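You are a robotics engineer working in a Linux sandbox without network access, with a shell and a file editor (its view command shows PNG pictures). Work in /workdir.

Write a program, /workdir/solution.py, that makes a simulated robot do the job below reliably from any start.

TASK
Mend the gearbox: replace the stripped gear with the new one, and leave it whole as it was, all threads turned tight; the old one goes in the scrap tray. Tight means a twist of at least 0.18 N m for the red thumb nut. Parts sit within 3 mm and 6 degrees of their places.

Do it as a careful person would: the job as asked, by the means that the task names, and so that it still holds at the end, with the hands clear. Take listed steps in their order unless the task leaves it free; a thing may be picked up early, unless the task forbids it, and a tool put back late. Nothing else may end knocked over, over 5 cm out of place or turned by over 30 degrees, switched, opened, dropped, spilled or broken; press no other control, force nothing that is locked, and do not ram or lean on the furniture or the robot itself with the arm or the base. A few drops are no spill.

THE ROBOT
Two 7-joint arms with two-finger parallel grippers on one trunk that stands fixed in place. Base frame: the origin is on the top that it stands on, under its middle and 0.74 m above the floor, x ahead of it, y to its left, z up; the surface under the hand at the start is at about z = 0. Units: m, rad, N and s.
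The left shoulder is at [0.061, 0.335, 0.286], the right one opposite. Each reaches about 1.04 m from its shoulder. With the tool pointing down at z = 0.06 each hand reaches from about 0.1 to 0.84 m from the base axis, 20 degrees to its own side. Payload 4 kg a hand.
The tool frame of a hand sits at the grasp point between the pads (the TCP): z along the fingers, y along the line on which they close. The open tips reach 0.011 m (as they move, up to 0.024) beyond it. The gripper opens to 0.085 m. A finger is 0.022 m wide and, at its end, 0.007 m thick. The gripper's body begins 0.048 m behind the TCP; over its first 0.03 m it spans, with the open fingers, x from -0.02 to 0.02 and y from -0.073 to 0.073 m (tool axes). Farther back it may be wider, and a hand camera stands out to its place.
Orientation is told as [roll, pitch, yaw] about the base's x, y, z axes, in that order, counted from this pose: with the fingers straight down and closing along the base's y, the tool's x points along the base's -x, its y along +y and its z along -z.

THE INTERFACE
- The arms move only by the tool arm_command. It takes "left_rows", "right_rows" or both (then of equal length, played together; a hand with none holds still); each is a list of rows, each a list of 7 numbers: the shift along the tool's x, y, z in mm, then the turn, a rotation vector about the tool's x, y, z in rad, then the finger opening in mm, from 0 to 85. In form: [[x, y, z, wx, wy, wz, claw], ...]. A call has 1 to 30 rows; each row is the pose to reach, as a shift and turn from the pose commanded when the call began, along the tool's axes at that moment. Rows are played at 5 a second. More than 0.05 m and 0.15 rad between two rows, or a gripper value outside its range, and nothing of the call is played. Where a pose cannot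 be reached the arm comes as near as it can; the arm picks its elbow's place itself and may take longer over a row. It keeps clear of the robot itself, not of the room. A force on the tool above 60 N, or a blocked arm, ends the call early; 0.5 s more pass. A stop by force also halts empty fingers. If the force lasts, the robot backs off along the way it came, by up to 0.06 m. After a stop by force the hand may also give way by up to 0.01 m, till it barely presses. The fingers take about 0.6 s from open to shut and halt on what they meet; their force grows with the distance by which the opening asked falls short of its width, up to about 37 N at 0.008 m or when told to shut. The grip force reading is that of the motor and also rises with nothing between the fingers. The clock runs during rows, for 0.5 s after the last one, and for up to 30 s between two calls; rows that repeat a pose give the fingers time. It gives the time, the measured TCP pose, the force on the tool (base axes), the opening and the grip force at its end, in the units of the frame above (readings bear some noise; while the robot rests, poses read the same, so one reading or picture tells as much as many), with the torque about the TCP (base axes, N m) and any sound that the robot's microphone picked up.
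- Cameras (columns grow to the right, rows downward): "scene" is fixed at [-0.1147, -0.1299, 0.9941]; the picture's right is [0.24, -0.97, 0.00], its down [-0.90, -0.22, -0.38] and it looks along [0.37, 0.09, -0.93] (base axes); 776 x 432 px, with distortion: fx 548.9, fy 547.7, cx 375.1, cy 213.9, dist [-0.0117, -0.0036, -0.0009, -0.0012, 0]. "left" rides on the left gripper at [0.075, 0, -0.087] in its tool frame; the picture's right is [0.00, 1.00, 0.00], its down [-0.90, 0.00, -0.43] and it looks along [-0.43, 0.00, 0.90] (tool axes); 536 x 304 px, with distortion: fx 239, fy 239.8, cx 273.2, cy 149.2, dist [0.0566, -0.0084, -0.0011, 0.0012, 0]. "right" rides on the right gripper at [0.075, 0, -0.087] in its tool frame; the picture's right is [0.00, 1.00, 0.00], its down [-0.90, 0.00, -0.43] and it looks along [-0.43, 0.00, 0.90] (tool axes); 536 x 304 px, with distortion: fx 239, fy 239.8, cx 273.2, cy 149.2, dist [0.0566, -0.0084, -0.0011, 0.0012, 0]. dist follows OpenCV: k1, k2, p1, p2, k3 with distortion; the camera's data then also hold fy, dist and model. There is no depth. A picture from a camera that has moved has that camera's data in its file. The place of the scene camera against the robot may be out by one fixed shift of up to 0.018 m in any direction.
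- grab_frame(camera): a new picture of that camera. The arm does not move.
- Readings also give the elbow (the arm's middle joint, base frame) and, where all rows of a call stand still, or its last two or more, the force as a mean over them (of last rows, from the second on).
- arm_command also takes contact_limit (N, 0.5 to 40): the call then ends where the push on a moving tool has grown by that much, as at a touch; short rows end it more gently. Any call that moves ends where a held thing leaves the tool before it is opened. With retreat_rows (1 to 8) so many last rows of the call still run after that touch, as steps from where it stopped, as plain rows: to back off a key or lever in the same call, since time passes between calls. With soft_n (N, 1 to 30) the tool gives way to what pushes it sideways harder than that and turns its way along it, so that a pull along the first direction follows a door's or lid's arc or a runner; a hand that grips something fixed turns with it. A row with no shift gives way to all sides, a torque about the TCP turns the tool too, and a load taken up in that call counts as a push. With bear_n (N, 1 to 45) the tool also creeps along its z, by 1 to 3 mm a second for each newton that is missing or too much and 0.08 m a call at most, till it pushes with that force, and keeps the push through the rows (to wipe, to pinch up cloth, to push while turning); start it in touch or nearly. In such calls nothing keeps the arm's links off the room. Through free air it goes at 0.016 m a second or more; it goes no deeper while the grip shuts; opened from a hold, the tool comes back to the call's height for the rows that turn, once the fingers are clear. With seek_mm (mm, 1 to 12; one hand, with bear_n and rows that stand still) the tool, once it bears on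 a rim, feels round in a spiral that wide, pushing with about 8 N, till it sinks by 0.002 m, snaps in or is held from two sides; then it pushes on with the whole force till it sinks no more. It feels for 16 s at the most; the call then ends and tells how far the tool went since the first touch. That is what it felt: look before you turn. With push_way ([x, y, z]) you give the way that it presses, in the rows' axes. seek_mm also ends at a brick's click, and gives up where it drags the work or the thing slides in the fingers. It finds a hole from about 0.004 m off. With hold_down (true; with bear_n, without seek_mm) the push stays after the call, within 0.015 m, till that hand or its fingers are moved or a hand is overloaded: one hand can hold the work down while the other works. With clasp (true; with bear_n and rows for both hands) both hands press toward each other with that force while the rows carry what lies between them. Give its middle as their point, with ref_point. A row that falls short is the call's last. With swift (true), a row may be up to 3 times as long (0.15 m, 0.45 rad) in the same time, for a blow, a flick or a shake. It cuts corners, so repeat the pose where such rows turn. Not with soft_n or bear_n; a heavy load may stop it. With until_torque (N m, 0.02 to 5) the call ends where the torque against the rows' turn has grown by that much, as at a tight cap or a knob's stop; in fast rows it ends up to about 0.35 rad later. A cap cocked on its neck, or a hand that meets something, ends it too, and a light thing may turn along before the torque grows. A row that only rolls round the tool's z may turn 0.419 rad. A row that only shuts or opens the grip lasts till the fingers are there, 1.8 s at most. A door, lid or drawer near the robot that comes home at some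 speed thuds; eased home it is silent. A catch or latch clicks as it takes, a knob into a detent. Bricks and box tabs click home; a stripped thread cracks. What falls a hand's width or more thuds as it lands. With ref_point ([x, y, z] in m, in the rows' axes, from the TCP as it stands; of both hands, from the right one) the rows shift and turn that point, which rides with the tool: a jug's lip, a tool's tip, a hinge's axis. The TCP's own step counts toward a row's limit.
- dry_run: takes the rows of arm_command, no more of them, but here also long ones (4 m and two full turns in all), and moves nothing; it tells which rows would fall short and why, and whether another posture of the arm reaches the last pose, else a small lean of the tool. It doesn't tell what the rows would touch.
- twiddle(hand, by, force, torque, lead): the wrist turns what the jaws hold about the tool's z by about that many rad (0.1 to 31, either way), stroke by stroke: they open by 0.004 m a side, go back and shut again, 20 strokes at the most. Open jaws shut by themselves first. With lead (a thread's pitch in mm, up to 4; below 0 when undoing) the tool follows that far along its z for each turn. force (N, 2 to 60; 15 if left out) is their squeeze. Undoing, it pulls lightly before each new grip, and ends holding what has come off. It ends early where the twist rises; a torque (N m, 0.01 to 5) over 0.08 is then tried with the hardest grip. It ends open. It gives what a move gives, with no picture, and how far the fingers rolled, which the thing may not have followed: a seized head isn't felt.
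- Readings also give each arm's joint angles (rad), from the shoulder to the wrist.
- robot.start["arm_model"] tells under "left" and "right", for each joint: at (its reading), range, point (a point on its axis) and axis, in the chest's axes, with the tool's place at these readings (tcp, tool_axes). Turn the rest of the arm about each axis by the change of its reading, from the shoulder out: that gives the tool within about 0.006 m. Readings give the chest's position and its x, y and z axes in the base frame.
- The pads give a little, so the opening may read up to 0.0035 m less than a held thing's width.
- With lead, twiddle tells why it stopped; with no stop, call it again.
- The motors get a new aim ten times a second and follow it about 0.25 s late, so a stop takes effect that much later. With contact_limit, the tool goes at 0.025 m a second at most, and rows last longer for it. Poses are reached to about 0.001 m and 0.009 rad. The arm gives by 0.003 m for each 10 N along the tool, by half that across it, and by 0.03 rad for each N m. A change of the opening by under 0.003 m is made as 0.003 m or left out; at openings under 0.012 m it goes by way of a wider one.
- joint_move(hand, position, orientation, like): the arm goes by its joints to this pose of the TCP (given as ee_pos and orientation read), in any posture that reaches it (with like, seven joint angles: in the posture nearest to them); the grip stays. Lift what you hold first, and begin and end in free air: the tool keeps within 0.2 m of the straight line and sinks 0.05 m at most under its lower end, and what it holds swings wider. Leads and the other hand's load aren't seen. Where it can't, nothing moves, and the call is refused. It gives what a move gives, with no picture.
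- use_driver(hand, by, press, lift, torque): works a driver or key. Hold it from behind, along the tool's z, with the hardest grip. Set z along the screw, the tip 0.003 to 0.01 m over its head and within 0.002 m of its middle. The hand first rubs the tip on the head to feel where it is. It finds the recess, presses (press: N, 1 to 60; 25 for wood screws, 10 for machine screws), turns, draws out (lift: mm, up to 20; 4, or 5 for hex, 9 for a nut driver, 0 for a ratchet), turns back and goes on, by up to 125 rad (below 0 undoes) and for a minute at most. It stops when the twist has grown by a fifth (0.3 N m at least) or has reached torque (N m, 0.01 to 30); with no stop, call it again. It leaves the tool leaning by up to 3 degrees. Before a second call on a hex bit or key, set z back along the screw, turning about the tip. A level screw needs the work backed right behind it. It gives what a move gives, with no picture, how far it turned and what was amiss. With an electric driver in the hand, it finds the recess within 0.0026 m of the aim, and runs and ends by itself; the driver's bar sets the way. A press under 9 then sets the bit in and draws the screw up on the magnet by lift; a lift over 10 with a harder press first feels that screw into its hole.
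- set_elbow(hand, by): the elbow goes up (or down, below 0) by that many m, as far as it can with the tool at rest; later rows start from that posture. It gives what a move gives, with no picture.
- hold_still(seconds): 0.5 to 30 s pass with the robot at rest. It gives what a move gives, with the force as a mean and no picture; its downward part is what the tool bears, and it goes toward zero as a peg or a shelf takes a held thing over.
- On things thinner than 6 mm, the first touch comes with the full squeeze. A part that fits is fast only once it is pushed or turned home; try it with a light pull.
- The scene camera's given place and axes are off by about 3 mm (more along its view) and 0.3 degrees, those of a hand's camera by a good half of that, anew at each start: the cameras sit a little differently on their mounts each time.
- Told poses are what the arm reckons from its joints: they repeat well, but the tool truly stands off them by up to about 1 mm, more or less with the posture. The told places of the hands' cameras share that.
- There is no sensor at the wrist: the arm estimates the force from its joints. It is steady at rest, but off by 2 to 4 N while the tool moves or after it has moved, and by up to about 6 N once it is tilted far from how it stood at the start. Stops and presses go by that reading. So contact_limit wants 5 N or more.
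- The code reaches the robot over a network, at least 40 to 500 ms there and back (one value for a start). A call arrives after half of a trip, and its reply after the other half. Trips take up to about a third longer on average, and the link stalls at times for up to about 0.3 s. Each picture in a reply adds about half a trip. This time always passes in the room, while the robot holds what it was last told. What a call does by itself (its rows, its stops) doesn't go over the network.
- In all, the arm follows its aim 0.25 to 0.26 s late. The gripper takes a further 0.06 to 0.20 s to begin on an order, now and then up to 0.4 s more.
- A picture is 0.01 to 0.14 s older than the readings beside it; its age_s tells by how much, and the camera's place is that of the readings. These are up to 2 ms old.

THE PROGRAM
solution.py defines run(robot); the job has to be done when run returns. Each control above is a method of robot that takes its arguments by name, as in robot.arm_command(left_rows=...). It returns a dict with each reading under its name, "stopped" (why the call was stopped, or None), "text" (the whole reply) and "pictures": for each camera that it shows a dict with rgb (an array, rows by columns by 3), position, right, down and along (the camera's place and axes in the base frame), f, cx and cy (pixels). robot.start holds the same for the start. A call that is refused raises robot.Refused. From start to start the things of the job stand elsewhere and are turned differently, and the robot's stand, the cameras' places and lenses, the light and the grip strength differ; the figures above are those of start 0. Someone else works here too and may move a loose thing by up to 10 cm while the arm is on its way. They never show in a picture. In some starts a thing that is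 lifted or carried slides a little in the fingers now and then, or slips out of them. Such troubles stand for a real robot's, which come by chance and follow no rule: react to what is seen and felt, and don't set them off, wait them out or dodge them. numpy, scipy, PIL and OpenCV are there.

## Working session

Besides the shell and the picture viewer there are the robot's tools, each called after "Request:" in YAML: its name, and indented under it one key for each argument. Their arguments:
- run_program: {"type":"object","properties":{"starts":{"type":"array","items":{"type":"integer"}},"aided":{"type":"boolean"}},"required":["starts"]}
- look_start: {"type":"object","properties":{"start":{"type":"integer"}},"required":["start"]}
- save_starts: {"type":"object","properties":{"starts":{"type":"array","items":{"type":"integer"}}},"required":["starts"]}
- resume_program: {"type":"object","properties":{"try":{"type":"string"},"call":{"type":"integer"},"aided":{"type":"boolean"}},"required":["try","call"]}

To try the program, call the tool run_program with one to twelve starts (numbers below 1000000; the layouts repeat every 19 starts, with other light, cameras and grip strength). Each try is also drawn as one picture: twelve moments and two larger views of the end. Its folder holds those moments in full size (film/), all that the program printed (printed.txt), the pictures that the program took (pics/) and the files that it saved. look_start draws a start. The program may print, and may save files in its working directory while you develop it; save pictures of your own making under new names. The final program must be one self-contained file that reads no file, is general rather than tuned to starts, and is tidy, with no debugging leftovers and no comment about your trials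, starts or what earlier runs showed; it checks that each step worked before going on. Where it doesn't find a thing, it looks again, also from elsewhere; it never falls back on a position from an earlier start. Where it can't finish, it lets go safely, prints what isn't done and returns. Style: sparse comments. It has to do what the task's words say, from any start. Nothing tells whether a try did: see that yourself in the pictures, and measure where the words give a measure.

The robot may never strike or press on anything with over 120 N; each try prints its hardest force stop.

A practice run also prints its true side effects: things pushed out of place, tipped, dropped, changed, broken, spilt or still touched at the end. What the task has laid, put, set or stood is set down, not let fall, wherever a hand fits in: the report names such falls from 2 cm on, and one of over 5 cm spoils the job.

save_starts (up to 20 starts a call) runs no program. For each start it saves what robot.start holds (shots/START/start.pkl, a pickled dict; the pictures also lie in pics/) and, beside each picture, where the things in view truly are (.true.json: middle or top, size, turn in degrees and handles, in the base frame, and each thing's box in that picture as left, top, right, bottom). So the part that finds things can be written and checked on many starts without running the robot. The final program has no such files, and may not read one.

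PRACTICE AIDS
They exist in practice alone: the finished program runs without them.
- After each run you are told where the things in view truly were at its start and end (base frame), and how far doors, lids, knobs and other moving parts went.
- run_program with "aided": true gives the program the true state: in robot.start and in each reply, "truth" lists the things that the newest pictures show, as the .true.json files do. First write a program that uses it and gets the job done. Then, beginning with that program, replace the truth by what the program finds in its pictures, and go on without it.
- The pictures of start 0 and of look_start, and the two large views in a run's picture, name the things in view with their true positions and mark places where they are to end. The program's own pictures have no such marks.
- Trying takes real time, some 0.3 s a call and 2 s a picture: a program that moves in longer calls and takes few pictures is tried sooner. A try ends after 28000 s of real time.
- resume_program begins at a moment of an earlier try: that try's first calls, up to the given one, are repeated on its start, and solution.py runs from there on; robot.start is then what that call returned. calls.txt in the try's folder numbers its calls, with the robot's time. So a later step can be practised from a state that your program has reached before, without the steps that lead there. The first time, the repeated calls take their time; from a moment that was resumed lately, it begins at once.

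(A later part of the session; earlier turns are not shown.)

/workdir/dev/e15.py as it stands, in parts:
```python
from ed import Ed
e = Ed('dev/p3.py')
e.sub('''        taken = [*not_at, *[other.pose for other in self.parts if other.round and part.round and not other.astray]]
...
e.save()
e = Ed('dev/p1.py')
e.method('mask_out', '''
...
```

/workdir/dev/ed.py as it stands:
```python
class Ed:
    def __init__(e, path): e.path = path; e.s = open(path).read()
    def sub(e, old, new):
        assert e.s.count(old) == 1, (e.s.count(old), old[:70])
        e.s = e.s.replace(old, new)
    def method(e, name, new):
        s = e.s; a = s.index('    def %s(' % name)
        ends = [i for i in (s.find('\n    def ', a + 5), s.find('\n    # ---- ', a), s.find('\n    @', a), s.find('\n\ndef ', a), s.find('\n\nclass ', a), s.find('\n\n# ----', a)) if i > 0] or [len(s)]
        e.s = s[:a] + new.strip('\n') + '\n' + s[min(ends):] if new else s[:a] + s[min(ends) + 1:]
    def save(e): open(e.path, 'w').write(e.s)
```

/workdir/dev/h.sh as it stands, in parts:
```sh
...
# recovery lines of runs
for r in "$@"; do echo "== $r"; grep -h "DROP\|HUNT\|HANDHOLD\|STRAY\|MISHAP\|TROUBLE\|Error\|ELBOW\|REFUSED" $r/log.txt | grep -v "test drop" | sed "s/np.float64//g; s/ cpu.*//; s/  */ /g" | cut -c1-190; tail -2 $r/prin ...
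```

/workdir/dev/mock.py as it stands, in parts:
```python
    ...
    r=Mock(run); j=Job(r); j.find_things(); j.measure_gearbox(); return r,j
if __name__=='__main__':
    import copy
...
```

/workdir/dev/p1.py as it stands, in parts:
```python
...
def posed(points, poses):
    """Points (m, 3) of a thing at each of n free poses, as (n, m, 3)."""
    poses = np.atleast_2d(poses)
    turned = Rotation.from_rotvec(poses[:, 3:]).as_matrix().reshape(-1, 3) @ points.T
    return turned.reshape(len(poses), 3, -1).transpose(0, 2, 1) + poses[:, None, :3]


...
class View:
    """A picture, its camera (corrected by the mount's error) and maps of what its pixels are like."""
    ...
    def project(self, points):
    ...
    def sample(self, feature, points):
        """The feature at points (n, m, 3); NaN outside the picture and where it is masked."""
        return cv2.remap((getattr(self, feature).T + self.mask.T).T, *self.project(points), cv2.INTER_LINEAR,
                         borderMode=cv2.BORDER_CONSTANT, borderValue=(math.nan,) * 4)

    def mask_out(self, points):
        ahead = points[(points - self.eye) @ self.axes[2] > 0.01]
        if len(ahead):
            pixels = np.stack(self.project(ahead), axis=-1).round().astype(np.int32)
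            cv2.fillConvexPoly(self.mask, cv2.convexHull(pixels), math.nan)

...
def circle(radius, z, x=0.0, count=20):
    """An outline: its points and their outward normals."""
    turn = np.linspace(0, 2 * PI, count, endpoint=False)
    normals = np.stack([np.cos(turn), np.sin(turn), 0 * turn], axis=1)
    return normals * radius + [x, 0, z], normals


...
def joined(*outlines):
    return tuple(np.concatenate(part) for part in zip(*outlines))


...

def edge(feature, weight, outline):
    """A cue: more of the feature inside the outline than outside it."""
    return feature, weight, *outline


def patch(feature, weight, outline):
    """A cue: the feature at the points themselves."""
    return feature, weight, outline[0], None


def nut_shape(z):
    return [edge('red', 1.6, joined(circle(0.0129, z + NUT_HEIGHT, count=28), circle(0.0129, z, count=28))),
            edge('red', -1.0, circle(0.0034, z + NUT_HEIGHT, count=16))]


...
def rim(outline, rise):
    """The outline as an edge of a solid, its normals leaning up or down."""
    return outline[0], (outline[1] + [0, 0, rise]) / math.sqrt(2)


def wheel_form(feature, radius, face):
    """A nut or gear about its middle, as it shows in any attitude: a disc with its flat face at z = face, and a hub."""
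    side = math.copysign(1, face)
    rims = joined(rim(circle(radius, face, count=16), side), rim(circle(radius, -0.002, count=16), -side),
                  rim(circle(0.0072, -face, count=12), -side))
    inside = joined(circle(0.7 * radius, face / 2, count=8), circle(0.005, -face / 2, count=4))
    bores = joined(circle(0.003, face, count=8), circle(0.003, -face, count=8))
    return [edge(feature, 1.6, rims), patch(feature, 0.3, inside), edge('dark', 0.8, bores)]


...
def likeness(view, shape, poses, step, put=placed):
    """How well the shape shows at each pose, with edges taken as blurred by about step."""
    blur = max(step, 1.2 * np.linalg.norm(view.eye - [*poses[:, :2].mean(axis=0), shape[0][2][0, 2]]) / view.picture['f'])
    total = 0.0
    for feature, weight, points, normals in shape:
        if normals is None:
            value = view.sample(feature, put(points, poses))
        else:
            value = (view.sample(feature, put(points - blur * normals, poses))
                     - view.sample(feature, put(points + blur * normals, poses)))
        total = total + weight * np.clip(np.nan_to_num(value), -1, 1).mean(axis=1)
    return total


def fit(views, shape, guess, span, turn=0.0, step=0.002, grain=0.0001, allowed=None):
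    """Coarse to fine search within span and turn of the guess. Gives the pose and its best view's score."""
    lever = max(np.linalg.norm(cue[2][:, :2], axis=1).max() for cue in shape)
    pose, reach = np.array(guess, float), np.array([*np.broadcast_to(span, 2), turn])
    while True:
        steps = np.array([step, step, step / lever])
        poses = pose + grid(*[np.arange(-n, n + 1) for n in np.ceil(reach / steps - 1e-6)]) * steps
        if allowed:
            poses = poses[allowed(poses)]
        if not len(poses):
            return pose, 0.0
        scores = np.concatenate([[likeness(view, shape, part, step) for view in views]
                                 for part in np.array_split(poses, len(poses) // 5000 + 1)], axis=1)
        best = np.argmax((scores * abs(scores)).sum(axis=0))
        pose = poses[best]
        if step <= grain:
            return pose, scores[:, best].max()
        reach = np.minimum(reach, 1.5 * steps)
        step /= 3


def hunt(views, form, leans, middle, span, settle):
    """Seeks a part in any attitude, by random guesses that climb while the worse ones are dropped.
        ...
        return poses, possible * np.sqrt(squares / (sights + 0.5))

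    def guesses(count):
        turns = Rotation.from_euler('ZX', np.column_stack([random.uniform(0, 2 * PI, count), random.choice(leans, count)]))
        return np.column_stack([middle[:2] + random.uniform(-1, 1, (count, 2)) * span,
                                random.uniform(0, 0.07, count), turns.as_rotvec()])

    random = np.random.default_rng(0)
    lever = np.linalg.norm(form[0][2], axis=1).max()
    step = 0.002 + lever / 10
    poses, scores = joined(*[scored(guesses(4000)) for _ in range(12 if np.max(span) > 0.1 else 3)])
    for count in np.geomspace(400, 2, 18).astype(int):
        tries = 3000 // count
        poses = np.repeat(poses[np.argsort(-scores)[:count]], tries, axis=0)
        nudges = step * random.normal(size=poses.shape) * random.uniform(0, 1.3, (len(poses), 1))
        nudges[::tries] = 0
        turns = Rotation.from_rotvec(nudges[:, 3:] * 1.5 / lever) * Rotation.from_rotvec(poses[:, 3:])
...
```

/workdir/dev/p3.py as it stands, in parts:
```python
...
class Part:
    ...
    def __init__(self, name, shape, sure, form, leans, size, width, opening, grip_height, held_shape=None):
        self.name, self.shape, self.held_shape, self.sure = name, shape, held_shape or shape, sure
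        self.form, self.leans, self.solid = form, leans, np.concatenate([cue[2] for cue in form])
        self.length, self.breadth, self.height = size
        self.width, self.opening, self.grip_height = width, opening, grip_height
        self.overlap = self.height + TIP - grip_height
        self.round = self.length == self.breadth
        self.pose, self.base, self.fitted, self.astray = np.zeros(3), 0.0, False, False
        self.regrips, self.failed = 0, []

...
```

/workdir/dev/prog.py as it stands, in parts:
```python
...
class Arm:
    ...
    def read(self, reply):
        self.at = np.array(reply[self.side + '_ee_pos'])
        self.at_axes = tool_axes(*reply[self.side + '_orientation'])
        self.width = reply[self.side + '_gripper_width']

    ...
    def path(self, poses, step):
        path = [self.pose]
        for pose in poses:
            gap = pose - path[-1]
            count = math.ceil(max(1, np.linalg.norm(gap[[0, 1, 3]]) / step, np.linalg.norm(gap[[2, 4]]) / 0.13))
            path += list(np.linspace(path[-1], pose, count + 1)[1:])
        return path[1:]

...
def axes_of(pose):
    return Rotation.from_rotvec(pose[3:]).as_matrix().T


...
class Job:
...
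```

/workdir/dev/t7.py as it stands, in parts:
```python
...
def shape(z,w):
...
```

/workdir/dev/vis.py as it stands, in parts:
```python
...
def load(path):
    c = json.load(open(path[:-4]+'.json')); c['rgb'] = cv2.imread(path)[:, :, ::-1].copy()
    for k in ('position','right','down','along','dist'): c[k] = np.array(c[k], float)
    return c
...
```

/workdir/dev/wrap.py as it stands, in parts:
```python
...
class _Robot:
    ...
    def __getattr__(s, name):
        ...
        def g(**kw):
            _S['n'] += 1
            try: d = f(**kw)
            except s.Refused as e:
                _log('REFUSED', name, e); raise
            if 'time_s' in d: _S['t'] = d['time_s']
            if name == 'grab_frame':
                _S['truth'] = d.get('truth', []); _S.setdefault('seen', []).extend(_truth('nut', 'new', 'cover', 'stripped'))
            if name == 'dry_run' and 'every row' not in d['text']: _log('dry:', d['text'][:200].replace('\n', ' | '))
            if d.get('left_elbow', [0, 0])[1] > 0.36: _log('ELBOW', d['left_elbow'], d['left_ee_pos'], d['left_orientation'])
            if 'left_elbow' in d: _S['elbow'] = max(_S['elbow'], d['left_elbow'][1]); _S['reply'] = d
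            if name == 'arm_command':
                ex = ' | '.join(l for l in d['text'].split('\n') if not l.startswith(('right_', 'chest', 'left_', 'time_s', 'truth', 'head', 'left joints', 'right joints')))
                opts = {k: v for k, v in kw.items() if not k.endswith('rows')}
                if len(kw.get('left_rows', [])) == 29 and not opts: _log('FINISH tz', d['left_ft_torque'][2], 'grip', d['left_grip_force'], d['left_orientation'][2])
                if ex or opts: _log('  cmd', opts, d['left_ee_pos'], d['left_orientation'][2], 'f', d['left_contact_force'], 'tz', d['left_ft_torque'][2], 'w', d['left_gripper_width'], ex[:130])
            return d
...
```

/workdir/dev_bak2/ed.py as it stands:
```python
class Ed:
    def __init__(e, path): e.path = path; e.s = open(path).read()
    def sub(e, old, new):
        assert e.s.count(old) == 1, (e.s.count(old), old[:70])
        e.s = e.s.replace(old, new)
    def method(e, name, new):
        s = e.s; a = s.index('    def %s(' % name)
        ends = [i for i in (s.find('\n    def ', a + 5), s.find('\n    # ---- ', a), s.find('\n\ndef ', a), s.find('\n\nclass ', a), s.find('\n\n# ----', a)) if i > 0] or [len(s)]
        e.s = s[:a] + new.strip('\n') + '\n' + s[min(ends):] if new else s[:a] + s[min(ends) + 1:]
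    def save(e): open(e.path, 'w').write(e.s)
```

View /workdir/pics/t.png

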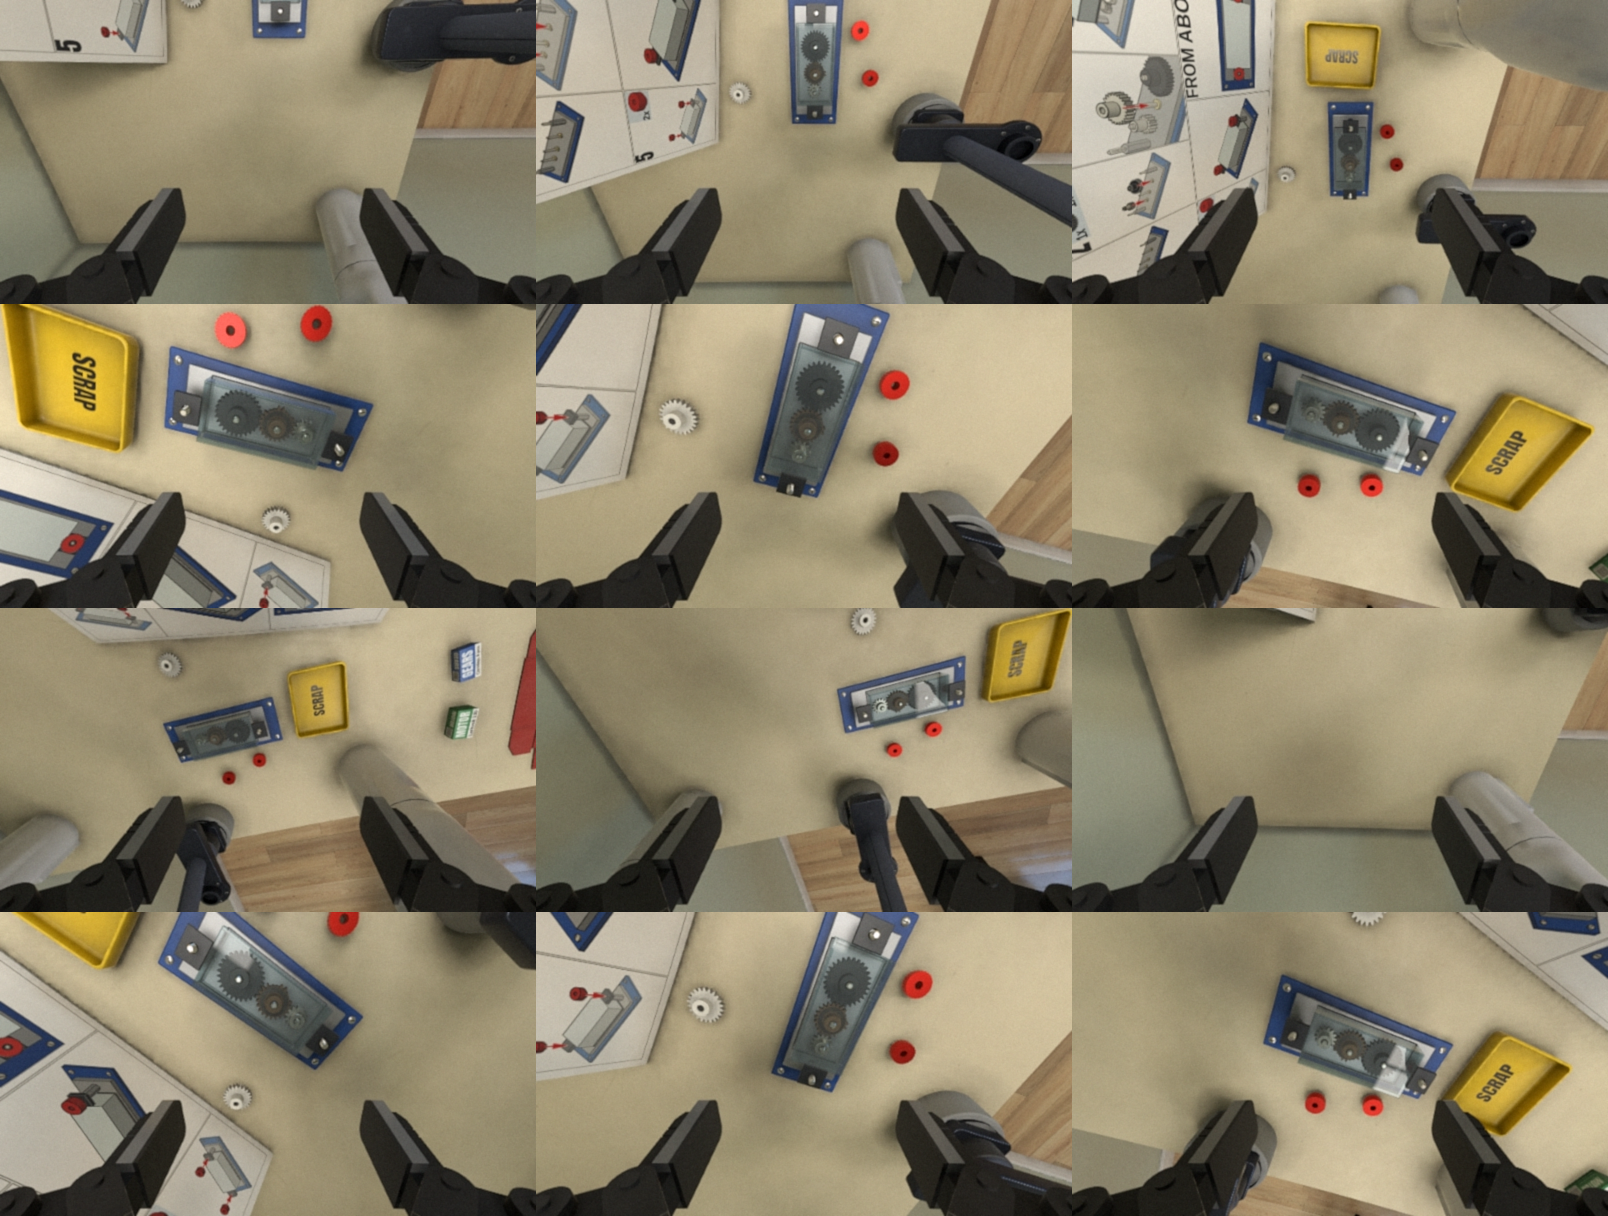

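```bash
cd /workdir; nproc; cat > dev/t12.py <<'E'
"""Offline replay of saved hunts: python3 dev/t12.py 'glob' [pic]"""
import sys,glob,pickle,time,os
os.environ['OMP_NUM_THREADS']='1'; os.environ['OPENBLAS_NUM_THREADS']='1'
src=''.join(open('dev/p%d.py'%k).read() for k in (1,2,3)); exec(compile(src,'prog','exec'))
cv2.setNumThreads(1)
np.set_printoptions(suppress=True,precision=1,linewidth=200)
class R: start={'left_ee_pos':[0.2,0,0.3],'left_orientation':[0,0,0],'left_gripper_width':0.085}
def setup(f):
    d=pickle.load(open(f,'rb')); j=Job(R); j.bench.blocks=d['blocks']; j.mount,j.tint=d['mount'],d['tint']
    for p,(n,pose,astray) in zip(j.parts,d['parts']): p.pose,p.astray=pose,astray
    for p in j.parts:
        if p.name in d['blocks'] and not p.astray: p.base=d['blocks'][p.name][0][1]-p.height
    views=[]
    for pic,m in d['views']:
        v=View(pic,j.mount,j.tint); v.mask[m]=np.nan; views.append(v)
    return d,j,[p for p in j.parts if p.name==d['part']][0],views
def tiles(views,part,p,n=3,size=170):
    out=[]; lever=np.linalg.norm(part.solid,axis=1).max()
    for v in views[:n]:
        P=p[:3]; u,w=v.project(P); r=1.6*lever*v.picture['f']/max((P-v.eye)@v.axes[2],0.05); h=size/2
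        M=np.array([[r/h,0,u-r],[0,r/h,w-r]],np.float32)
        t=cv2.warpAffine(v.picture['rgb'][...,::-1].copy(),M,(size,size),flags=cv2.INTER_CUBIC|cv2.WARP_INVERSE_MAP)
        for x,y in zip(*v.project(posed(part.solid,p)[0])): cv2.circle(t,(int((x-u+r)*h/r),int((y-w+r)*h/r)),1,(0,255,255),-1)
        out.append(t)
    while len(out)<n: out.append(out[0]*0)
    return np.hstack(out)
def one(f):
    d,j,part,views=setup(f); t=time.time()
    p,s=j.hunt(part,views,d['middle'],d['span'],*d['not_at'])
    tr=d['truth'][0] if d['truth'] else ([0,0,0],0,-1)
    lean=np.degrees(np.arccos(axes_of(p)[2,2]))
    txt='%s %s %-10s lean %3.0f (%3s) err %s score %.2f (was %.2f) %.1fs'%(f[5:-4].replace('_start','_').replace('/hunt',' '),'wide' if np.max(d['span'])>0.1 else 'near',part.name[:10],lean,tr[2],(p[:3]-tr[0])*1000,s,d['score'],time.time()-t)
    T=tiles(views,part,p); cv2.putText(T,f[9:-4]+' %.2f'%s,(2,12),0,0.4,(255,255,255))
    return txt,T
if __name__=='__main__':
    from multiprocessing import Pool
    files=sorted(sum([glob.glob('runs/'+g+'.pkl') for g in sys.argv[1:]],[]))
    with Pool(os.cpu_count()) as pool: res=pool.map(one,files,1)
    for t,_ in res: print(t)
    T=[x[1] for x in res][:24]
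    while len(T)%3: T.append(T[0]*0)
    cv2.imwrite('pics/t.png',np.vstack([np.hstack(T[i:i+3]) for i in range(0,len(T),3)]))
E
python3 - <<'E'
import sys; sys.path.insert(0,'dev')
from ed import Ed
e=Ed('dev/p1.py')
e.sub('''    side = math.copysign(1, face)
    rims = joined(rim(circle(radius, face, count=16), side), rim(circle(radius, -0.002, count=16), -side),
                  rim(circle(0.0072, -face, count=12), -side))
    inside = joined(circle(0.7 * radius, face / 2, count=8), circle(0.005, -face / 2, count=4))
    bores = joined(circle(0.003, face, count=8), circle(0.003, -face, count=8))
    return [edge(feature, 1.6, rims), patch(feature, 0.3, inside), edge('dark', 0.8, bores)]
''','''    rims = joined(circle(radius, face, count=16), circle(radius, -0.002, count=16), circle(0.0072, -face, count=12))
    inside = joined(circle(0.7 * radius, face / 2, count=8), circle(0.005, -face / 2, count=4))
    bores = joined(circle(0.003, face, count=8), circle(0.003, -face, count=8))
    return [silhouette(feature, 1.0, rims), patch(feature, 0.3, inside), edge('dark', 0.8, bores)]
''')
e.sub('''def nut_shape(z):''','''def silhouette(feature, weight, outline):
    """A cue: an edge at those of a solid's points that stand out farthest as the camera sees them."""
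    return feature, weight, outline[0], 'outermost'


def nut_shape(z):''')
e.sub('''        if normals is None:
            value = view.sample(feature, put(points, poses))
        else:
''','''        if normals is None:
            value = view.sample(feature, put(points, poses))
        elif isinstance(normals, str):
            points, ways = view.outermost(put(points, poses))
            value = view.sample(feature, points - blur * ways) - view.sample(feature, points + blur * ways)
        else:
''')
e.sub('''    def mask_out(self''','''    def outermost(self, solids):
        """Of each of the solids (n, m, 3), the points farthest out in 16 ways across the line of sight, and the ways."""
        sight = solids.mean(axis=1) - self.eye
        across = np.cross(sight, self.axes[1])
        plane = np.stack([across, np.cross(sight, across)], axis=1)
        ways = circle(1, 0, count=16)[0][:, :2] @ (plane / np.linalg.norm(plane, axis=2, keepdims=True))
        return np.take_along_axis(solids, (ways @ solids.transpose(0, 2, 1)).argmax(axis=2)[..., None], axis=1), ways

    def mask_out(self''')
e.save()
E
time python3 dev/t12.py '030_start0/hunt0[12347]' '030_start2/hunt0[1-79]' '030_start2/hunt1[0]' '030_start2/hunt2[3-8]' '030_start3/hunt0[127]'
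```

```text
2
030_0 01 wide first nut  lean 164 (  0) err [-0.2  0.8  2.8] score 1.18 (was 1.17) 3.0s
030_0 02 near first nut  lean   5 (  0) err [ 0.6 -0.1  0.1] score 1.12 (was 0.96) 3.4s
030_0 03 near first nut  lean  30 (  0) err [1.8 0.7 2.1] score 1.21 (was 1.08) 1.9s
030_0 04 near first nut  lean   3 (  0) err [ 0.3 -0.5 -0.2] score 1.07 (was 0.91) 2.1s
030_0 07 wide first nut  lean 163 (  0) err [1.  0.5 2.8] score 1.20 (was 1.17) 3.0s
030_2 01 wide first nut  lean  25 (  0) err [ 1.3  0.1 -2.5] score 1.17 (was 1.11) 3.2s
030_2 02 near first nut  lean  27 (  0) err [-1.8 -0.6  0.5] score 1.18 (was 1.09) 1.9s
030_2 03 near first nut  lean   2 (  0) err [-0.2 -0.2 -0.3] score 1.18 (was 1.02) 1.8s
030_2 04 wide first nut  lean 178 (180) err [ 0.3 -0.6 -0.1] score 1.04 (was 1.04) 3.5s
030_2 05 near first nut  lean 178 (180) err [ 0.3 -0.1  0. ] score 1.08 (was 0.94) 1.8s
030_2 06 near first nut  lean 178 (180) err [-0.1 -0.6 -0.2] score 1.04 (was 0.89) 1.9s
030_2 07 near first nut  lean  92 ( 90) err [-0.1 -0.8 -0.2] score 0.89 (was 0.95) 2.3s
030_2 09 near first nut  lean   1 (  0) err [ 0.2 -0.6 -0.4] score 1.10 (was 0.95) 2.1s
030_2 10 wide second nut lean 163 (  0) err [-0.2 -0.4  2.9] score 1.30 (was 1.27) 2.9s
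030_2 23 wide new gear   lean  98 (  0) err [-114.2 -111.1    9.2] score 0.80 (was 1.03) 4.3s
030_2 24 near new gear   lean  83 (  0) err [-145.5 -105.2    7.8] score 0.77 (was 0.68) 2.1s
030_2 25 wide new gear   lean  89 (  0) err [-106.  -107.     6.7] score 0.89 (was 1.01) 3.3s
030_2 26 near new gear   lean 109 (  0) err [-103.9  -36.6   14.7] score 0.74 (was 0.73) 1.8s
030_2 27 near new gear   lean  97 (  0) err [-104.3  -33.6    6.2] score 0.70 (was 0.71) 1.9s
030_2 28 near new gear   lean 122 (  0) err [-111.5  -19.6    7.1] score 0.64 (was 0.71) 2.0s
030_3 01 wide first nut  lean   6 (  0) err [0.2 0.4 0.2] score 1.33 (was 1.32) 2.9s
030_3 02 near first nut  lean  29 (  0) err [-0.6  1.9  2.1] score 1.17 (was 1.11) 1.8s
030_3 07 wide first nut  lean 164 (  0) err [0.  0.7 2.7] score 1.32 (was 1.29) 2.6s
real	0m30.900s
user	0m57.520s
sys	0m0.540s
```

View /workdir/pics/t.png

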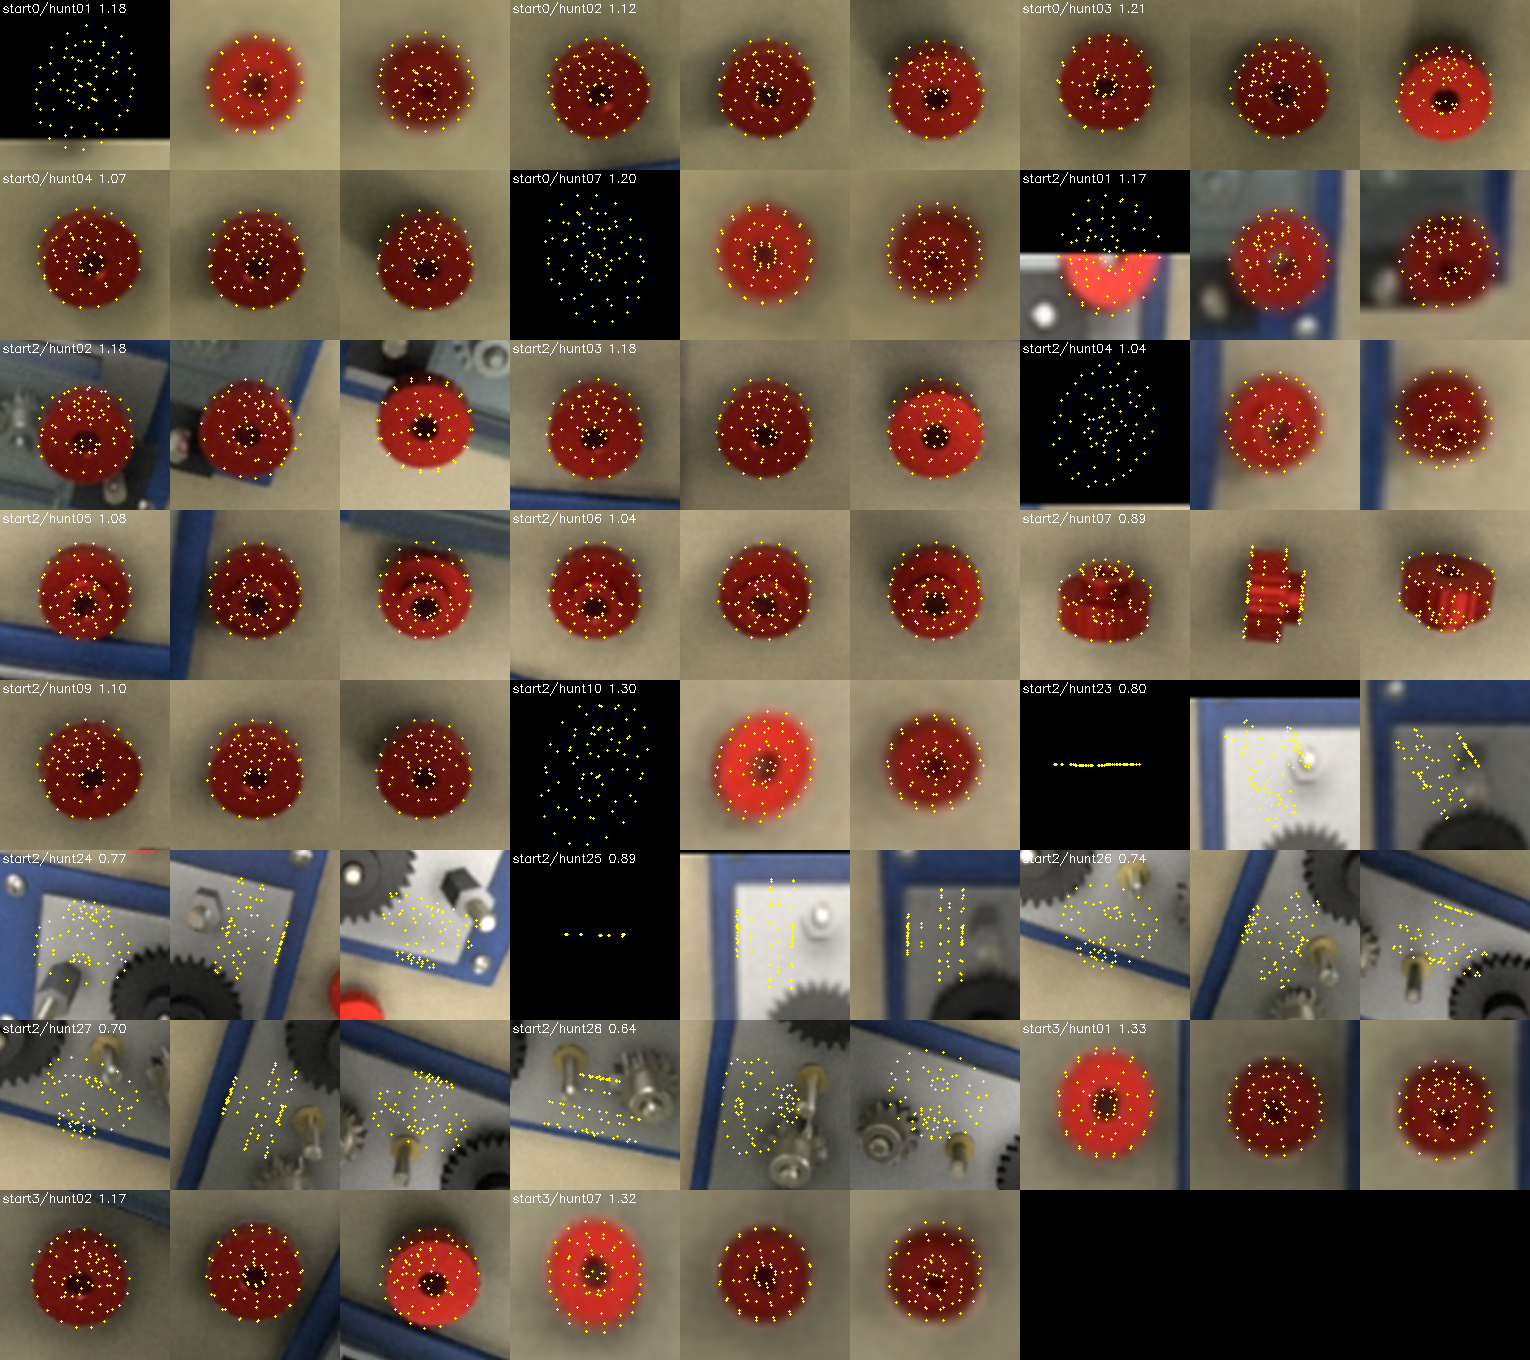

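```bash
cd /workdir; cat > /tmp/e.py <<'E'
import sys; sys.path.insert(0,'dev')
from ed import Ed
e=Ed('dev/p1.py')
a=e.s.index('def edge(feature'); b=e.s.index('def nut_shape(z)')
e.s=e.s[:a]+'''# One thing to see of a shape. value(view, put, blur) tells how well it shows at each point, put placing the points.
Cue = namedtuple('Cue', 'feature weight points value')


def edge(feature, weight, outline):
    """More of the feature inside the outline than outside it."""
    points, normals = outline

    def value(view, put, blur):
        return view.sample(feature, put(points - blur * normals)) - view.sample(feature, put(points + blur * normals))

    return Cue(feature, weight, points, value)


def patch(feature, weight, outline):
    """The feature at the points themselves."""
    return Cue(feature, weight, outline[0], lambda view, put, blur: view.sample(feature, put(outline[0])))


def silhouette(feature, weight, outline):
    """An edge at those of a solid's points that stand out farthest as the camera sees them."""
    def value(view, put, blur):
        solids = put(outline[0])
        sight = solids.mean(axis=1) - view.eye
        across = np.cross(sight, view.axes[1])
        plane = np.stack([across, np.cross(sight, across)], axis=1)
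        ways = circle(1, 0, count=16)[0][:, :2] @ (plane / np.linalg.norm(plane, axis=2, keepdims=True))
        points = np.take_along_axis(solids, (ways @ solids.transpose(0, 2, 1)).argmax(axis=2)[..., None], axis=1)
        return view.sample(feature, points - blur * ways) - view.sample(feature, points + blur * ways)

    return Cue(feature, weight, outline[0], value)


def bore(weight, z):
    """A dark hole at whichever of the axis' ends, z and -z, is nearer to the camera."""
    ends = [edge('dark', weight, circle(0.003, end, count=10)) for end in (z, -z)]

    def value(view, put, blur):
        distance = np.linalg.norm(put(np.array([[0, 0, z], [0, 0, -z]])) - view.eye, axis=2)
        return np.where(distance[:, :1] < distance[:, 1:], *[end.value(view, put, blur) for end in ends])

    return Cue('dark', weight, ends[0].points, value)


'''+e.s[b:]
a=e.s.index('    def outermost('); b=e.s.index('    def mask_out(')
e.s=e.s[:a]+e.s[b:]
a=e.s.index('    blur = max(step, 1.2'); b=e.s.index('def fit(')
e.s=e.s[:a]+'''    distance = np.linalg.norm(view.eye - [*poses[:, :2].mean(axis=0), shape[0].points[0, 2]])
    blur = max(step, 1.2 * distance / view.picture['f'])
    values = [cue.value(view, lambda points: put(points, poses), blur) for cue in shape]
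    return sum(cue.weight * np.clip(np.nan_to_num(value), -1, 1).mean(axis=1) for cue, value in zip(shape, values))


'''+e.s[b:]
e.sub('''    bores = joined(circle(0.003, face, count=8), circle(0.003, -face, count=8))
    return [silhouette(feature, 1.0, rims), patch(feature, 0.3, inside), edge('dark', 0.8, bores)]''','''    return [silhouette(feature, 1.0, rims), patch(feature, 0.3, inside), bore(0.5, face)]''')
e.sub("np.linalg.norm(cue[2][:, :2], axis=1)","np.linalg.norm(cue.points[:, :2], axis=1)")
e.sub("np.linalg.norm(form[0][2], axis=1)","np.linalg.norm(form[0].points, axis=1)")
e.save()
e=Ed('dev/p3.py'); e.sub("[cue[2] for cue in form]","[cue.points for cue in form]"); e.save()
E
python3 /tmp/e.py; python3 dev/t12.py '030_start0/hunt0[12347]' '030_start2/hunt0[1-79]' '030_start2/hunt1[0]' '030_start2/hunt2[3-8]' '030_start3/hunt0[127]'
```

```text
030_0 01 wide first nut  lean 167 (  0) err [-0.   1.   2.2] score 1.13 (was 1.17) 3.3s
030_0 02 near first nut  lean   5 (  0) err [ 0.6 -0.1  0.1] score 1.20 (was 0.96) 2.1s
030_0 03 near first nut  lean  11 (  0) err [0.7 0.3 0.7] score 1.25 (was 1.08) 1.8s
030_0 04 near first nut  lean   3 (  0) err [ 0.3 -0.5 -0.1] score 1.13 (was 0.91) 2.1s
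030_0 07 wide first nut  lean 165 (  0) err [0.9 0.5 2.5] score 1.16 (was 1.17) 2.9s
030_2 01 wide first nut  lean  24 (  0) err [ 1.3  0.1 -2.4] score 1.18 (was 1.11) 3.5s
030_2 02 near first nut  lean   6 (  0) err [ 0.5  0.7 -0.5] score 1.23 (was 1.09) 2.1s
030_2 03 near first nut  lean   3 (  0) err [-0.3 -0.  -0.1] score 1.28 (was 1.02) 2.0s
030_2 04 wide first nut  lean 177 (180) err [ 0.3 -0.6  0.1] score 1.09 (was 1.04) 3.1s
030_2 05 near first nut  lean 177 (180) err [ 0.2 -0.   0.2] score 1.16 (was 0.94) 1.9s
030_2 06 near first nut  lean 179 (180) err [ 0.  -0.5 -0.2] score 1.14 (was 0.89) 1.8s
030_2 07 near first nut  lean  88 ( 90) err [-0.  -0.8 -0.2] score 0.92 (was 0.95) 2.4s
030_2 09 near first nut  lean   2 (  0) err [ 0.2 -0.4 -0.3] score 1.15 (was 0.95) 2.0s
030_2 10 wide second nut lean 172 (  0) err [-0.1 -0.   1.1] score 1.24 (was 1.27) 3.5s
030_2 23 wide new gear   lean  90 (  0) err [-106.  -107.1    6.7] score 0.89 (was 1.03) 3.1s
030_2 24 near new gear   lean 112 (  0) err [-144.5 -102.6    4.9] score 0.68 (was 0.68) 2.0s
030_2 25 wide new gear   lean  90 (  0) err [-106.2 -107.1    6.6] score 0.89 (was 1.01) 3.2s
030_2 26 near new gear   lean 109 (  0) err [-103.9  -36.5   15.1] score 0.73 (was 0.73) 2.0s
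030_2 27 near new gear   lean  97 (  0) err [-104.2  -33.6    6.2] score 0.69 (was 0.71) 2.3s
030_2 28 near new gear   lean 114 (  0) err [-142.1  -43.9    6.3] score 0.67 (was 0.71) 2.1s
030_3 01 wide first nut  lean   7 (  0) err [0.1 0.5 0.4] score 1.28 (was 1.32) 3.9s
030_3 02 near first nut  lean   6 (  0) err [0.2 0.9 0.2] score 1.29 (was 1.11) 1.8s
030_3 07 wide first nut  lean  18 (  0) err [0.1 1.3 1.3] score 1.28 (was 1.29) 4.9s
```

```bash
cd /workdir; grep -n "" runs/030_start0/log.txt | sed "s/np.float64//g" | awk -F'[][ ]' '$2>=683' | cut -c1-230 | grep -v "let_go" | head -34; echo; grep -v "fit \|let_go" runs/030_start3/log.txt | sed "s/np.float64//g" | awk -F'[][ ]' '$2>=250 && $2<=310' | cut -c1-210 | head -50
```

```text
460:[683 1158] dry: left hand would fall short: row 24 (row 24: joint 6, 7 at its end (1 is at the shoulder); short by 0.031 m and 0.035 rad; another posture of the arm reaches the last pose)
461:[684 1158] HANDHOLD first nut [ 0.2833 -0.0669  4.1193  0.0306  0.3   ] open 0.040 last -0.2 cost 0.08 failed 0 cpu 0.1
462:[685 1163] travel [ 0.2833 -0.0669  4.1193  0.0806  0.3   ] top 0.081 elbow [0.3528, 0.1189, 0.5021]
463:[686 1167]   cmd {'contact_limit': 8} [0.2827, -0.0667, 0.0306] -2.165 f [2.0, 1.0, 0.9] tz 0.0 w 0.0397 
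464:[686 1167] lower 0.030583402705953597 -> 1.659729404640195e-05  cpu 0.0
465:[688 1170] comes_up -> True  cpu 0.0
466:[688 1170] STRAY_HOLD w 0.0253 offset [ 0.0035 -0.     -0.0284] then [ 0.     -0.     -0.      0.0293  0.    ] 0.0
467:[690 1172] free_place first nut -> [ 0.1    -0.07    1.8326]  cpu 0.6
468:[693 1180] travel [ 0.1009 -0.0734  1.8326  0.0751 -0.2   ] top 0.091 elbow [0.362, 0.0611, 0.4019]
469:[694 1184]   cmd {'contact_limit': 6} [0.1008, -0.0737, 0.0331] 1.836 f [0.6, 1.6, 0.8] tz -0.03 w 0.0253 stopped in row 17 (left hand): the force on the tool changed by as much as was asked; the commanded pose now lies on the
470:[695 1185]   cmd {'contact_limit': 6} [0.1009, -0.0737, 0.0331] 1.836 f [0.8, 0.1, 0.8] tz -0.08 w 0.0253 stopped in row 3 (left hand): the force on the tool changed by as much as was asked; the commanded pose now lies on the 
471:[695 1185] lower 0.02837504389203521 -> 0.004724956107964789  cpu 0.0
473:[698 1188] put_down [ 0.1    -0.07    1.8326] 0.0 -> None  cpu 0.4
474:[699 1188] dry: left hand would fall short: row 15, 16, 17, 18, 19, 20, 21, 22 (row 15: joint 6, 7 at its end (1 is at the shoulder); short by 0.004 m and 0.14 rad; another posture of the arm reaches the last pose)
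475:[700 1188] dry: left hand would fall short: row 21, 22, 23, 24 (row 21: joint 6, 7 at its end (1 is at the shoulder); short by 0.008 m and 0.157 rad; another posture of the arm reaches the last pose)
476:[701 1188] dry: left hand would fall short: row 20, 21, 22, 23, 24 (row 20: joint 6, 7 at its end (1 is at the shoulder); short by 0.01 m and 0.14 rad; another posture of the arm reaches the last pose)
477:[702 1188] dry: left hand would fall short: row 19, 20, 21, 22, 23, 24 (row 19: joint 6, 7 at its end (1 is at the shoulder); short by 0.002 m and 0.07 rad; another posture of the arm reaches the last pose)
478:[703 1188] dry: left hand would fall short: row 19, 20, 21, 22, 23, 24 (row 19: joint 6, 7 at its end (1 is at the shoulder); short by 0.002 m and 0.105 rad; another posture of the arm reaches the last pose)
479:[704 1188] dry: left hand would fall short: row 15, 16, 17 (row 15: joint 6, 7 at its end (1 is at the shoulder); short by 0.009 m and 0.087 rad; another posture of the arm reaches the last pose)
480:[705 1188] dry: left hand would fall short: row 10, 11, 12, 13, 14, 15, 16, 17, 18, 19, 20, 21, 22, 24 (row 10: joint 6, 7 at its end (1 is at the shoulder); short by 0.055 m and 0.0 rad; another posture of the arm r
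481:[706 1188] dry: left hand would fall short: row 21, 22, 23, 24 (row 21: joint 6, 7 at its end (1 is at the shoulder); short by 0.003 m and 0.14 rad; another posture of the arm reaches the last pose)
482:[707 1188] dry: left hand would fall short: row 16, 17, 18, 19, 20, 21, 22, 23, 24 (row 16: joint 6, 7 at its end (1 is at the shoulder); short by 0.109 m and 0.035 rad; another posture of the arm reaches the last po
483:[708 1188] dry: left hand would fall short: row 14, 15, 16, 17, 18, 19, 20 (row 14: joint 6, 7 at its end (1 is at the shoulder); short by 0.002 m and 0.052 rad; another posture of the arm reaches the last pose)
484:[709 1188] dry: left hand would fall short: row 14, 15, 16 (row 14: joint 6, 7 at its end (1 is at the shoulder); short by 0.003 m and 0.087 rad; another posture of the arm reaches the last pose)
485:[710 1188] dry: left hand would fall short: row 13, 14, 15, 16 (row 13: joint 6, 7 at its end (1 is at the shoulder); short by 0.013 m and 0.07 rad; another posture of the arm reaches the last pose)
486:[711 1188] dry: left hand would fall short: row 14, 15, 16, 17, 18, 19, 20, 21, 22 (row 14: joint 6, 7 at its end (1 is at the shoulder); short by 0.003 m and 0.105 rad; another posture of the arm reaches the last po
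487:[712 1188] dry: left hand would fall short: row 20, 21, 22, 23, 24 (row 20: joint 6, 7 at its end (1 is at the shoulder); short by 0.001 m and 0.105 rad; another posture of the arm reaches the last pose)
488:[713 1188] dry: left hand would fall short: row 23, 24 (row 23: joint 6, 7 at its end (1 is at the shoulder); short by 0.012 m and 0.122 rad; another posture of the arm reaches the last pose)
489:[714 1188] dry: left hand would fall short: row 14, 15, 16, 17, 18, 19, 20, 21, 22, 23, 24 (row 14: joint 6, 7 at its end (1 is at the shoulder); short by 0.005 m and 0.14 rad; another posture of the arm reaches the 
490:[716 1201] travel [ 0.14   -0.11    0.6692  0.077   0.    ] top 0.091 elbow [0.3779, 0.0551, 0.263]
491:[719 1204] travel [ 0.1    -0.07    1.6692  0.077   0.    ] top 0.099 elbow [0.379, 0.0699, 0.375]
492:[722 1208] travel [ 0.1    -0.07    2.6692  0.0737  0.    ] top 0.077 elbow [0.3751, 0.0781, 0.4049]
493:[723 1208] HUNT near first nut [ 0.0985 -0.0643  0.0079] lean 4 az 151 score 0.94 truth [([0.098, -0.064, 0.008], 32.0, 0)] err [ 0.5 -0.3 -0.1] cpu 1.5
494:[723 1208] set_right first nut -> None  cpu 22.3

[251 447] travel [ 0.235  -0.025   3.6233  0.0752  0.    ] top 0.082 elbow [0.1448, 0.127, 0.6441]
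[252 447] HUNT near first nut [ 0.2379 -0.0168  0.0101] lean 30 az -67 score 1.06 truth [([0.239, -0.019, 0.008], -77.0, 0)] err [-1.1  2.2  2.1] cpu 2.0
[253 447] HANDHOLD first nut [ 0.2362 -0.0129  1.9739  0.0306  0.3   ] open 0.040 last 0.87 cost 0.19 failed 0 cpu 0.1
[254 454] travel [ 0.2362 -0.0129  1.9739  0.0806  0.3   ] top 0.081 elbow [0.1721, 0.1892, 0.666]
[255 458]   cmd {'contact_limit': 8} [0.2367, -0.0133, 0.0305] 1.974 f [0.8, 0.7, -0.2] tz -0.09 w 0.0403 
[255 458] lower 0.03062691438763787 -> -0.000126914387637872  cpu 0.0
[257 460] comes_up -> True  cpu 0.0
[257 460] STRAY_HOLD w 0.0256 offset [-0.0145  0.     -0.0226] then [ 0.0001 -0.     -0.      0.0296  0.    ] 0.0
[259 462] dry: left hand would fall short: row 18 (row 18: the arm would meet the robot's body; short by 0.009 m and 0.052 rad; another posture of the arm reaches the last pose)
[260 462] free_place first nut -> [0.19   0.08   1.0472]  cpu 1.2
[262 468] ELBOW [0.4201, 0.4439, 0.472] [0.2135, 0.0318, 0.0724] [-0.014, 0.647, 1.016]
[262 468]   cmd {} [0.2135, 0.0318, 0.0724] 1.016 f [1.9, 2.3, -0.3] tz -0.16 w 0.0256 the left upper arm leant on something, up to 58 N | hardest press of base, trunk or arm so far: 56 N | stops so far: 1 | st
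[263 470] ELBOW [0.4211, 0.4449, 0.4699] [0.2078, 0.0289, 0.0849] [-0.007, 0.644, 0.986]
[263 470]   cmd {} [0.2078, 0.0289, 0.0849] 0.986 f [1.2, 2.5, -0.5] tz -0.05 w 0.0256 the left upper arm leant on something, up to 68 N | hardest press of base, trunk or arm so far: 68 N | stops so far: 2 | st
[264 472] ELBOW [0.4189, 0.446, 0.472] [0.1998, 0.0252, 0.1029] [-0.007, 0.65, 0.958]
[264 472]   cmd {} [0.1998, 0.0252, 0.1029] 0.958 f [2.5, 2.1, -0.4] tz 0.04 w 0.0256 the left upper arm leant on something, up to 69 N | hardest press of base, trunk or arm so far: 68 N | stops so far: 3 | sto
[265 473] ELBOW [0.417, 0.4472, 0.4751] [0.1938, 0.0225, 0.1229] [0.005, 0.649, 0.944]
[265 473]   cmd {} [0.1938, 0.0225, 0.1229] 0.944 f [2.5, 3.8, 0.5] tz 0.09 w 0.0256 the left upper arm leant on something, up to 51 N | hardest press of base, trunk or arm so far: 68 N | stops so far: 3
[266 474] ELBOW [0.416, 0.4469, 0.4771] [0.19, 0.0209, 0.1293] [-0.003, 0.656, 0.929]
[266 474]   cmd {} [0.19, 0.0209, 0.1293] 0.929 f [3.8, 1.7, 0.3] tz -0.12 w 0.0256 the left upper arm leant on something, up to 69 N | hardest press of base, trunk or arm so far: 68 N | stops so far: 4 | stopp
[267 476] ELBOW [0.412, 0.448, 0.483] [0.1854, 0.0188, 0.1492] [-0.002, 0.652, 0.915]
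[267 476]   cmd {} [0.1854, 0.0188, 0.1492] 0.915 f [2.7, 1.7, 1.6] tz -0.24 w 0.0256 the left upper arm leant on something, up to 31 N | hardest press of base, trunk or arm so far: 68 N | stops so far: 4
[268 478] ELBOW [0.41, 0.4489, 0.4869] [0.1796, 0.0171, 0.1681] [0.007, 0.658, 0.906]
[268 478]   cmd {} [0.1796, 0.0171, 0.1681] 0.906 f [3.1, 2.1, 0.6] tz -0.12 w 0.0256 the left forearm leant on something, up to 62 N | hardest press of base, trunk or arm so far: 68 N | stops so far: 5 | stopp
[269 479] ELBOW [0.4061, 0.448, 0.4951] [0.1736, 0.0159, 0.1872] [0.007, 0.653, 0.89]
[269 479]   cmd {} [0.1736, 0.0159, 0.1872] 0.89 f [1.0, 1.0, 1.6] tz -0.05 w 0.0256 the left forearm leant on something, up to 34 N | hardest press of base, trunk or arm so far: 68 N | stops so far: 5
[270 480] ELBOW [0.403, 0.4482, 0.5] [0.1731, 0.0144, 0.1912] [0.004, 0.653, 0.895]
[270 480]   cmd {} [0.1731, 0.0144, 0.1912] 0.895 f [1.9, 2.1, -0.8] tz -0.11 w 0.0256 the left forearm leant on something, up to 51 N | hardest press of base, trunk or arm so far: 68 N | stops so far: 6 | stop
[271 481] ELBOW [0.4001, 0.4459, 0.5051] [0.1663, 0.0126, 0.2104] [0.007, 0.654, 0.878]
[271 481]   cmd {} [0.1663, 0.0126, 0.2104] 0.878 f [2.1, 0.6, -0.1] tz -0.18 w 0.0256 the left forearm leant on something, up to 42 N | hardest press of base, trunk or arm so far: 68 N | stops so far: 6
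[272 482] ELBOW [0.3979, 0.4458, 0.5089] [0.1637, 0.0113, 0.2156] [0.003, 0.658, 0.876]
[272 482]   cmd {} [0.1637, 0.0113, 0.2156] 0.876 f [2.2, 3.2, 0.4] tz 0.01 w 0.0256 the left forearm leant on something, up to 62 N | hardest press of base, trunk or arm so far: 68 N | stops so far: 7 | stoppe
[272 482] MISHAP freeing the hand : the hand did not get where it was sent
[273 484] ELBOW [0.394, 0.445, 0.516] [0.1608, 0.0098, 0.2349] [0.004, 0.651, 0.867]
[273 484]   cmd {} [0.1608, 0.0098, 0.2349] 0.867 f [2.0, 3.9, 0.8] tz -0.04 w 0.0256 the left forearm leant on something, up to 29 N | hardest press of base, trunk or arm so far: 68 N | stops so far: 7
[274 484] free_place first nut -> [ 0.13   -0.205   2.8798]  cpu 0.8
[275 486] ELBOW [0.3909, 0.4449, 0.5199] [0.1609, 0.0066, 0.2354] [0.005, 0.658, 0.89]
[275 486]   cmd {} [0.1609, 0.0066, 0.2354] 0.89 f [0.7, 0.8, 1.4] tz -0.08 w 0.0256 the left forearm leant on something, up to 47 N | hardest press of base, trunk or arm so far: 68 N | stops so far: 8 | stoppe
[276 488] ELBOW [0.3859, 0.4441, 0.526] [0.1577, 0.0053, 0.2559] [0.007, 0.653, 0.881]
[276 488]   cmd {} [0.1577, 0.0053, 0.2559] 0.881 f [2.4, 1.4, 1.6] tz -0.07 w 0.0256 the left forearm leant on something, up to 26 N | hardest press of base, trunk or arm so far: 68 N | stops so far: 8
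[277 488] free_place first nut -> [ 0.13   -0.205   2.8798]  cpu 0.6
[278 490] ELBOW [0.381, 0.4441, 0.533] [0.1552, 0.0032, 0.2558] [-0.002, 0.653, 0.895]
[278 490]   cmd {} [0.1552, 0.0032, 0.2558] 0.895 f [3.3, 0.6, -0.2] tz -0.24 w 0.0256 the left forearm leant on something, up to 62 N | hardest press of base, trunk or arm so far: 68 N | stops so far: 9 | stop
[279 492] ELBOW [0.3791, 0.4428, 0.5359] [0.1517, 0.002, 0.2755] [0.003, 0.657, 0.885]
[279 492]   cmd {} [0.1517, 0.002, 0.2755] 0.885 f [1.9, 1.5, -0.6] tz -0.12 w 0.0256 the left forearm leant on something, up to 30 N | hardest press of base, trunk or arm so far: 68 N | stops so far: 9
[280 492] free_place first nut -> [ 0.13   -0.205   2.8798]  cpu 0.6
[281 494] ELBOW [0.3719, 0.4431, 0.5441] [0.1546, -0.0019, 0.2766] [0.005, 0.651, 0.923]
[281 494]   cmd {} [0.1546, -0.0019, 0.2766] 0.923 f [3.7, 2.1, 0.3] tz -0.2 w 0.0256 the left forearm leant on something, up to 43 N | hardest press of base, trunk or arm so far: 68 N | stops so far: 10 | stop
[282 496] ELBOW [0.3699, 0.4419, 0.5481] [0.1509, -0.0028, 0.2958] [0.009, 0.653, 0.915]
[282 496]   cmd {} [0.1509, -0.0028, 0.2958] 0.915 f [2.0, 2.2, 0.5] tz -0.08 w 0.0256 the left forearm leant on something, up to 28 N | hardest press of base, trunk or arm so far: 68 N | stops so far: 10
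```

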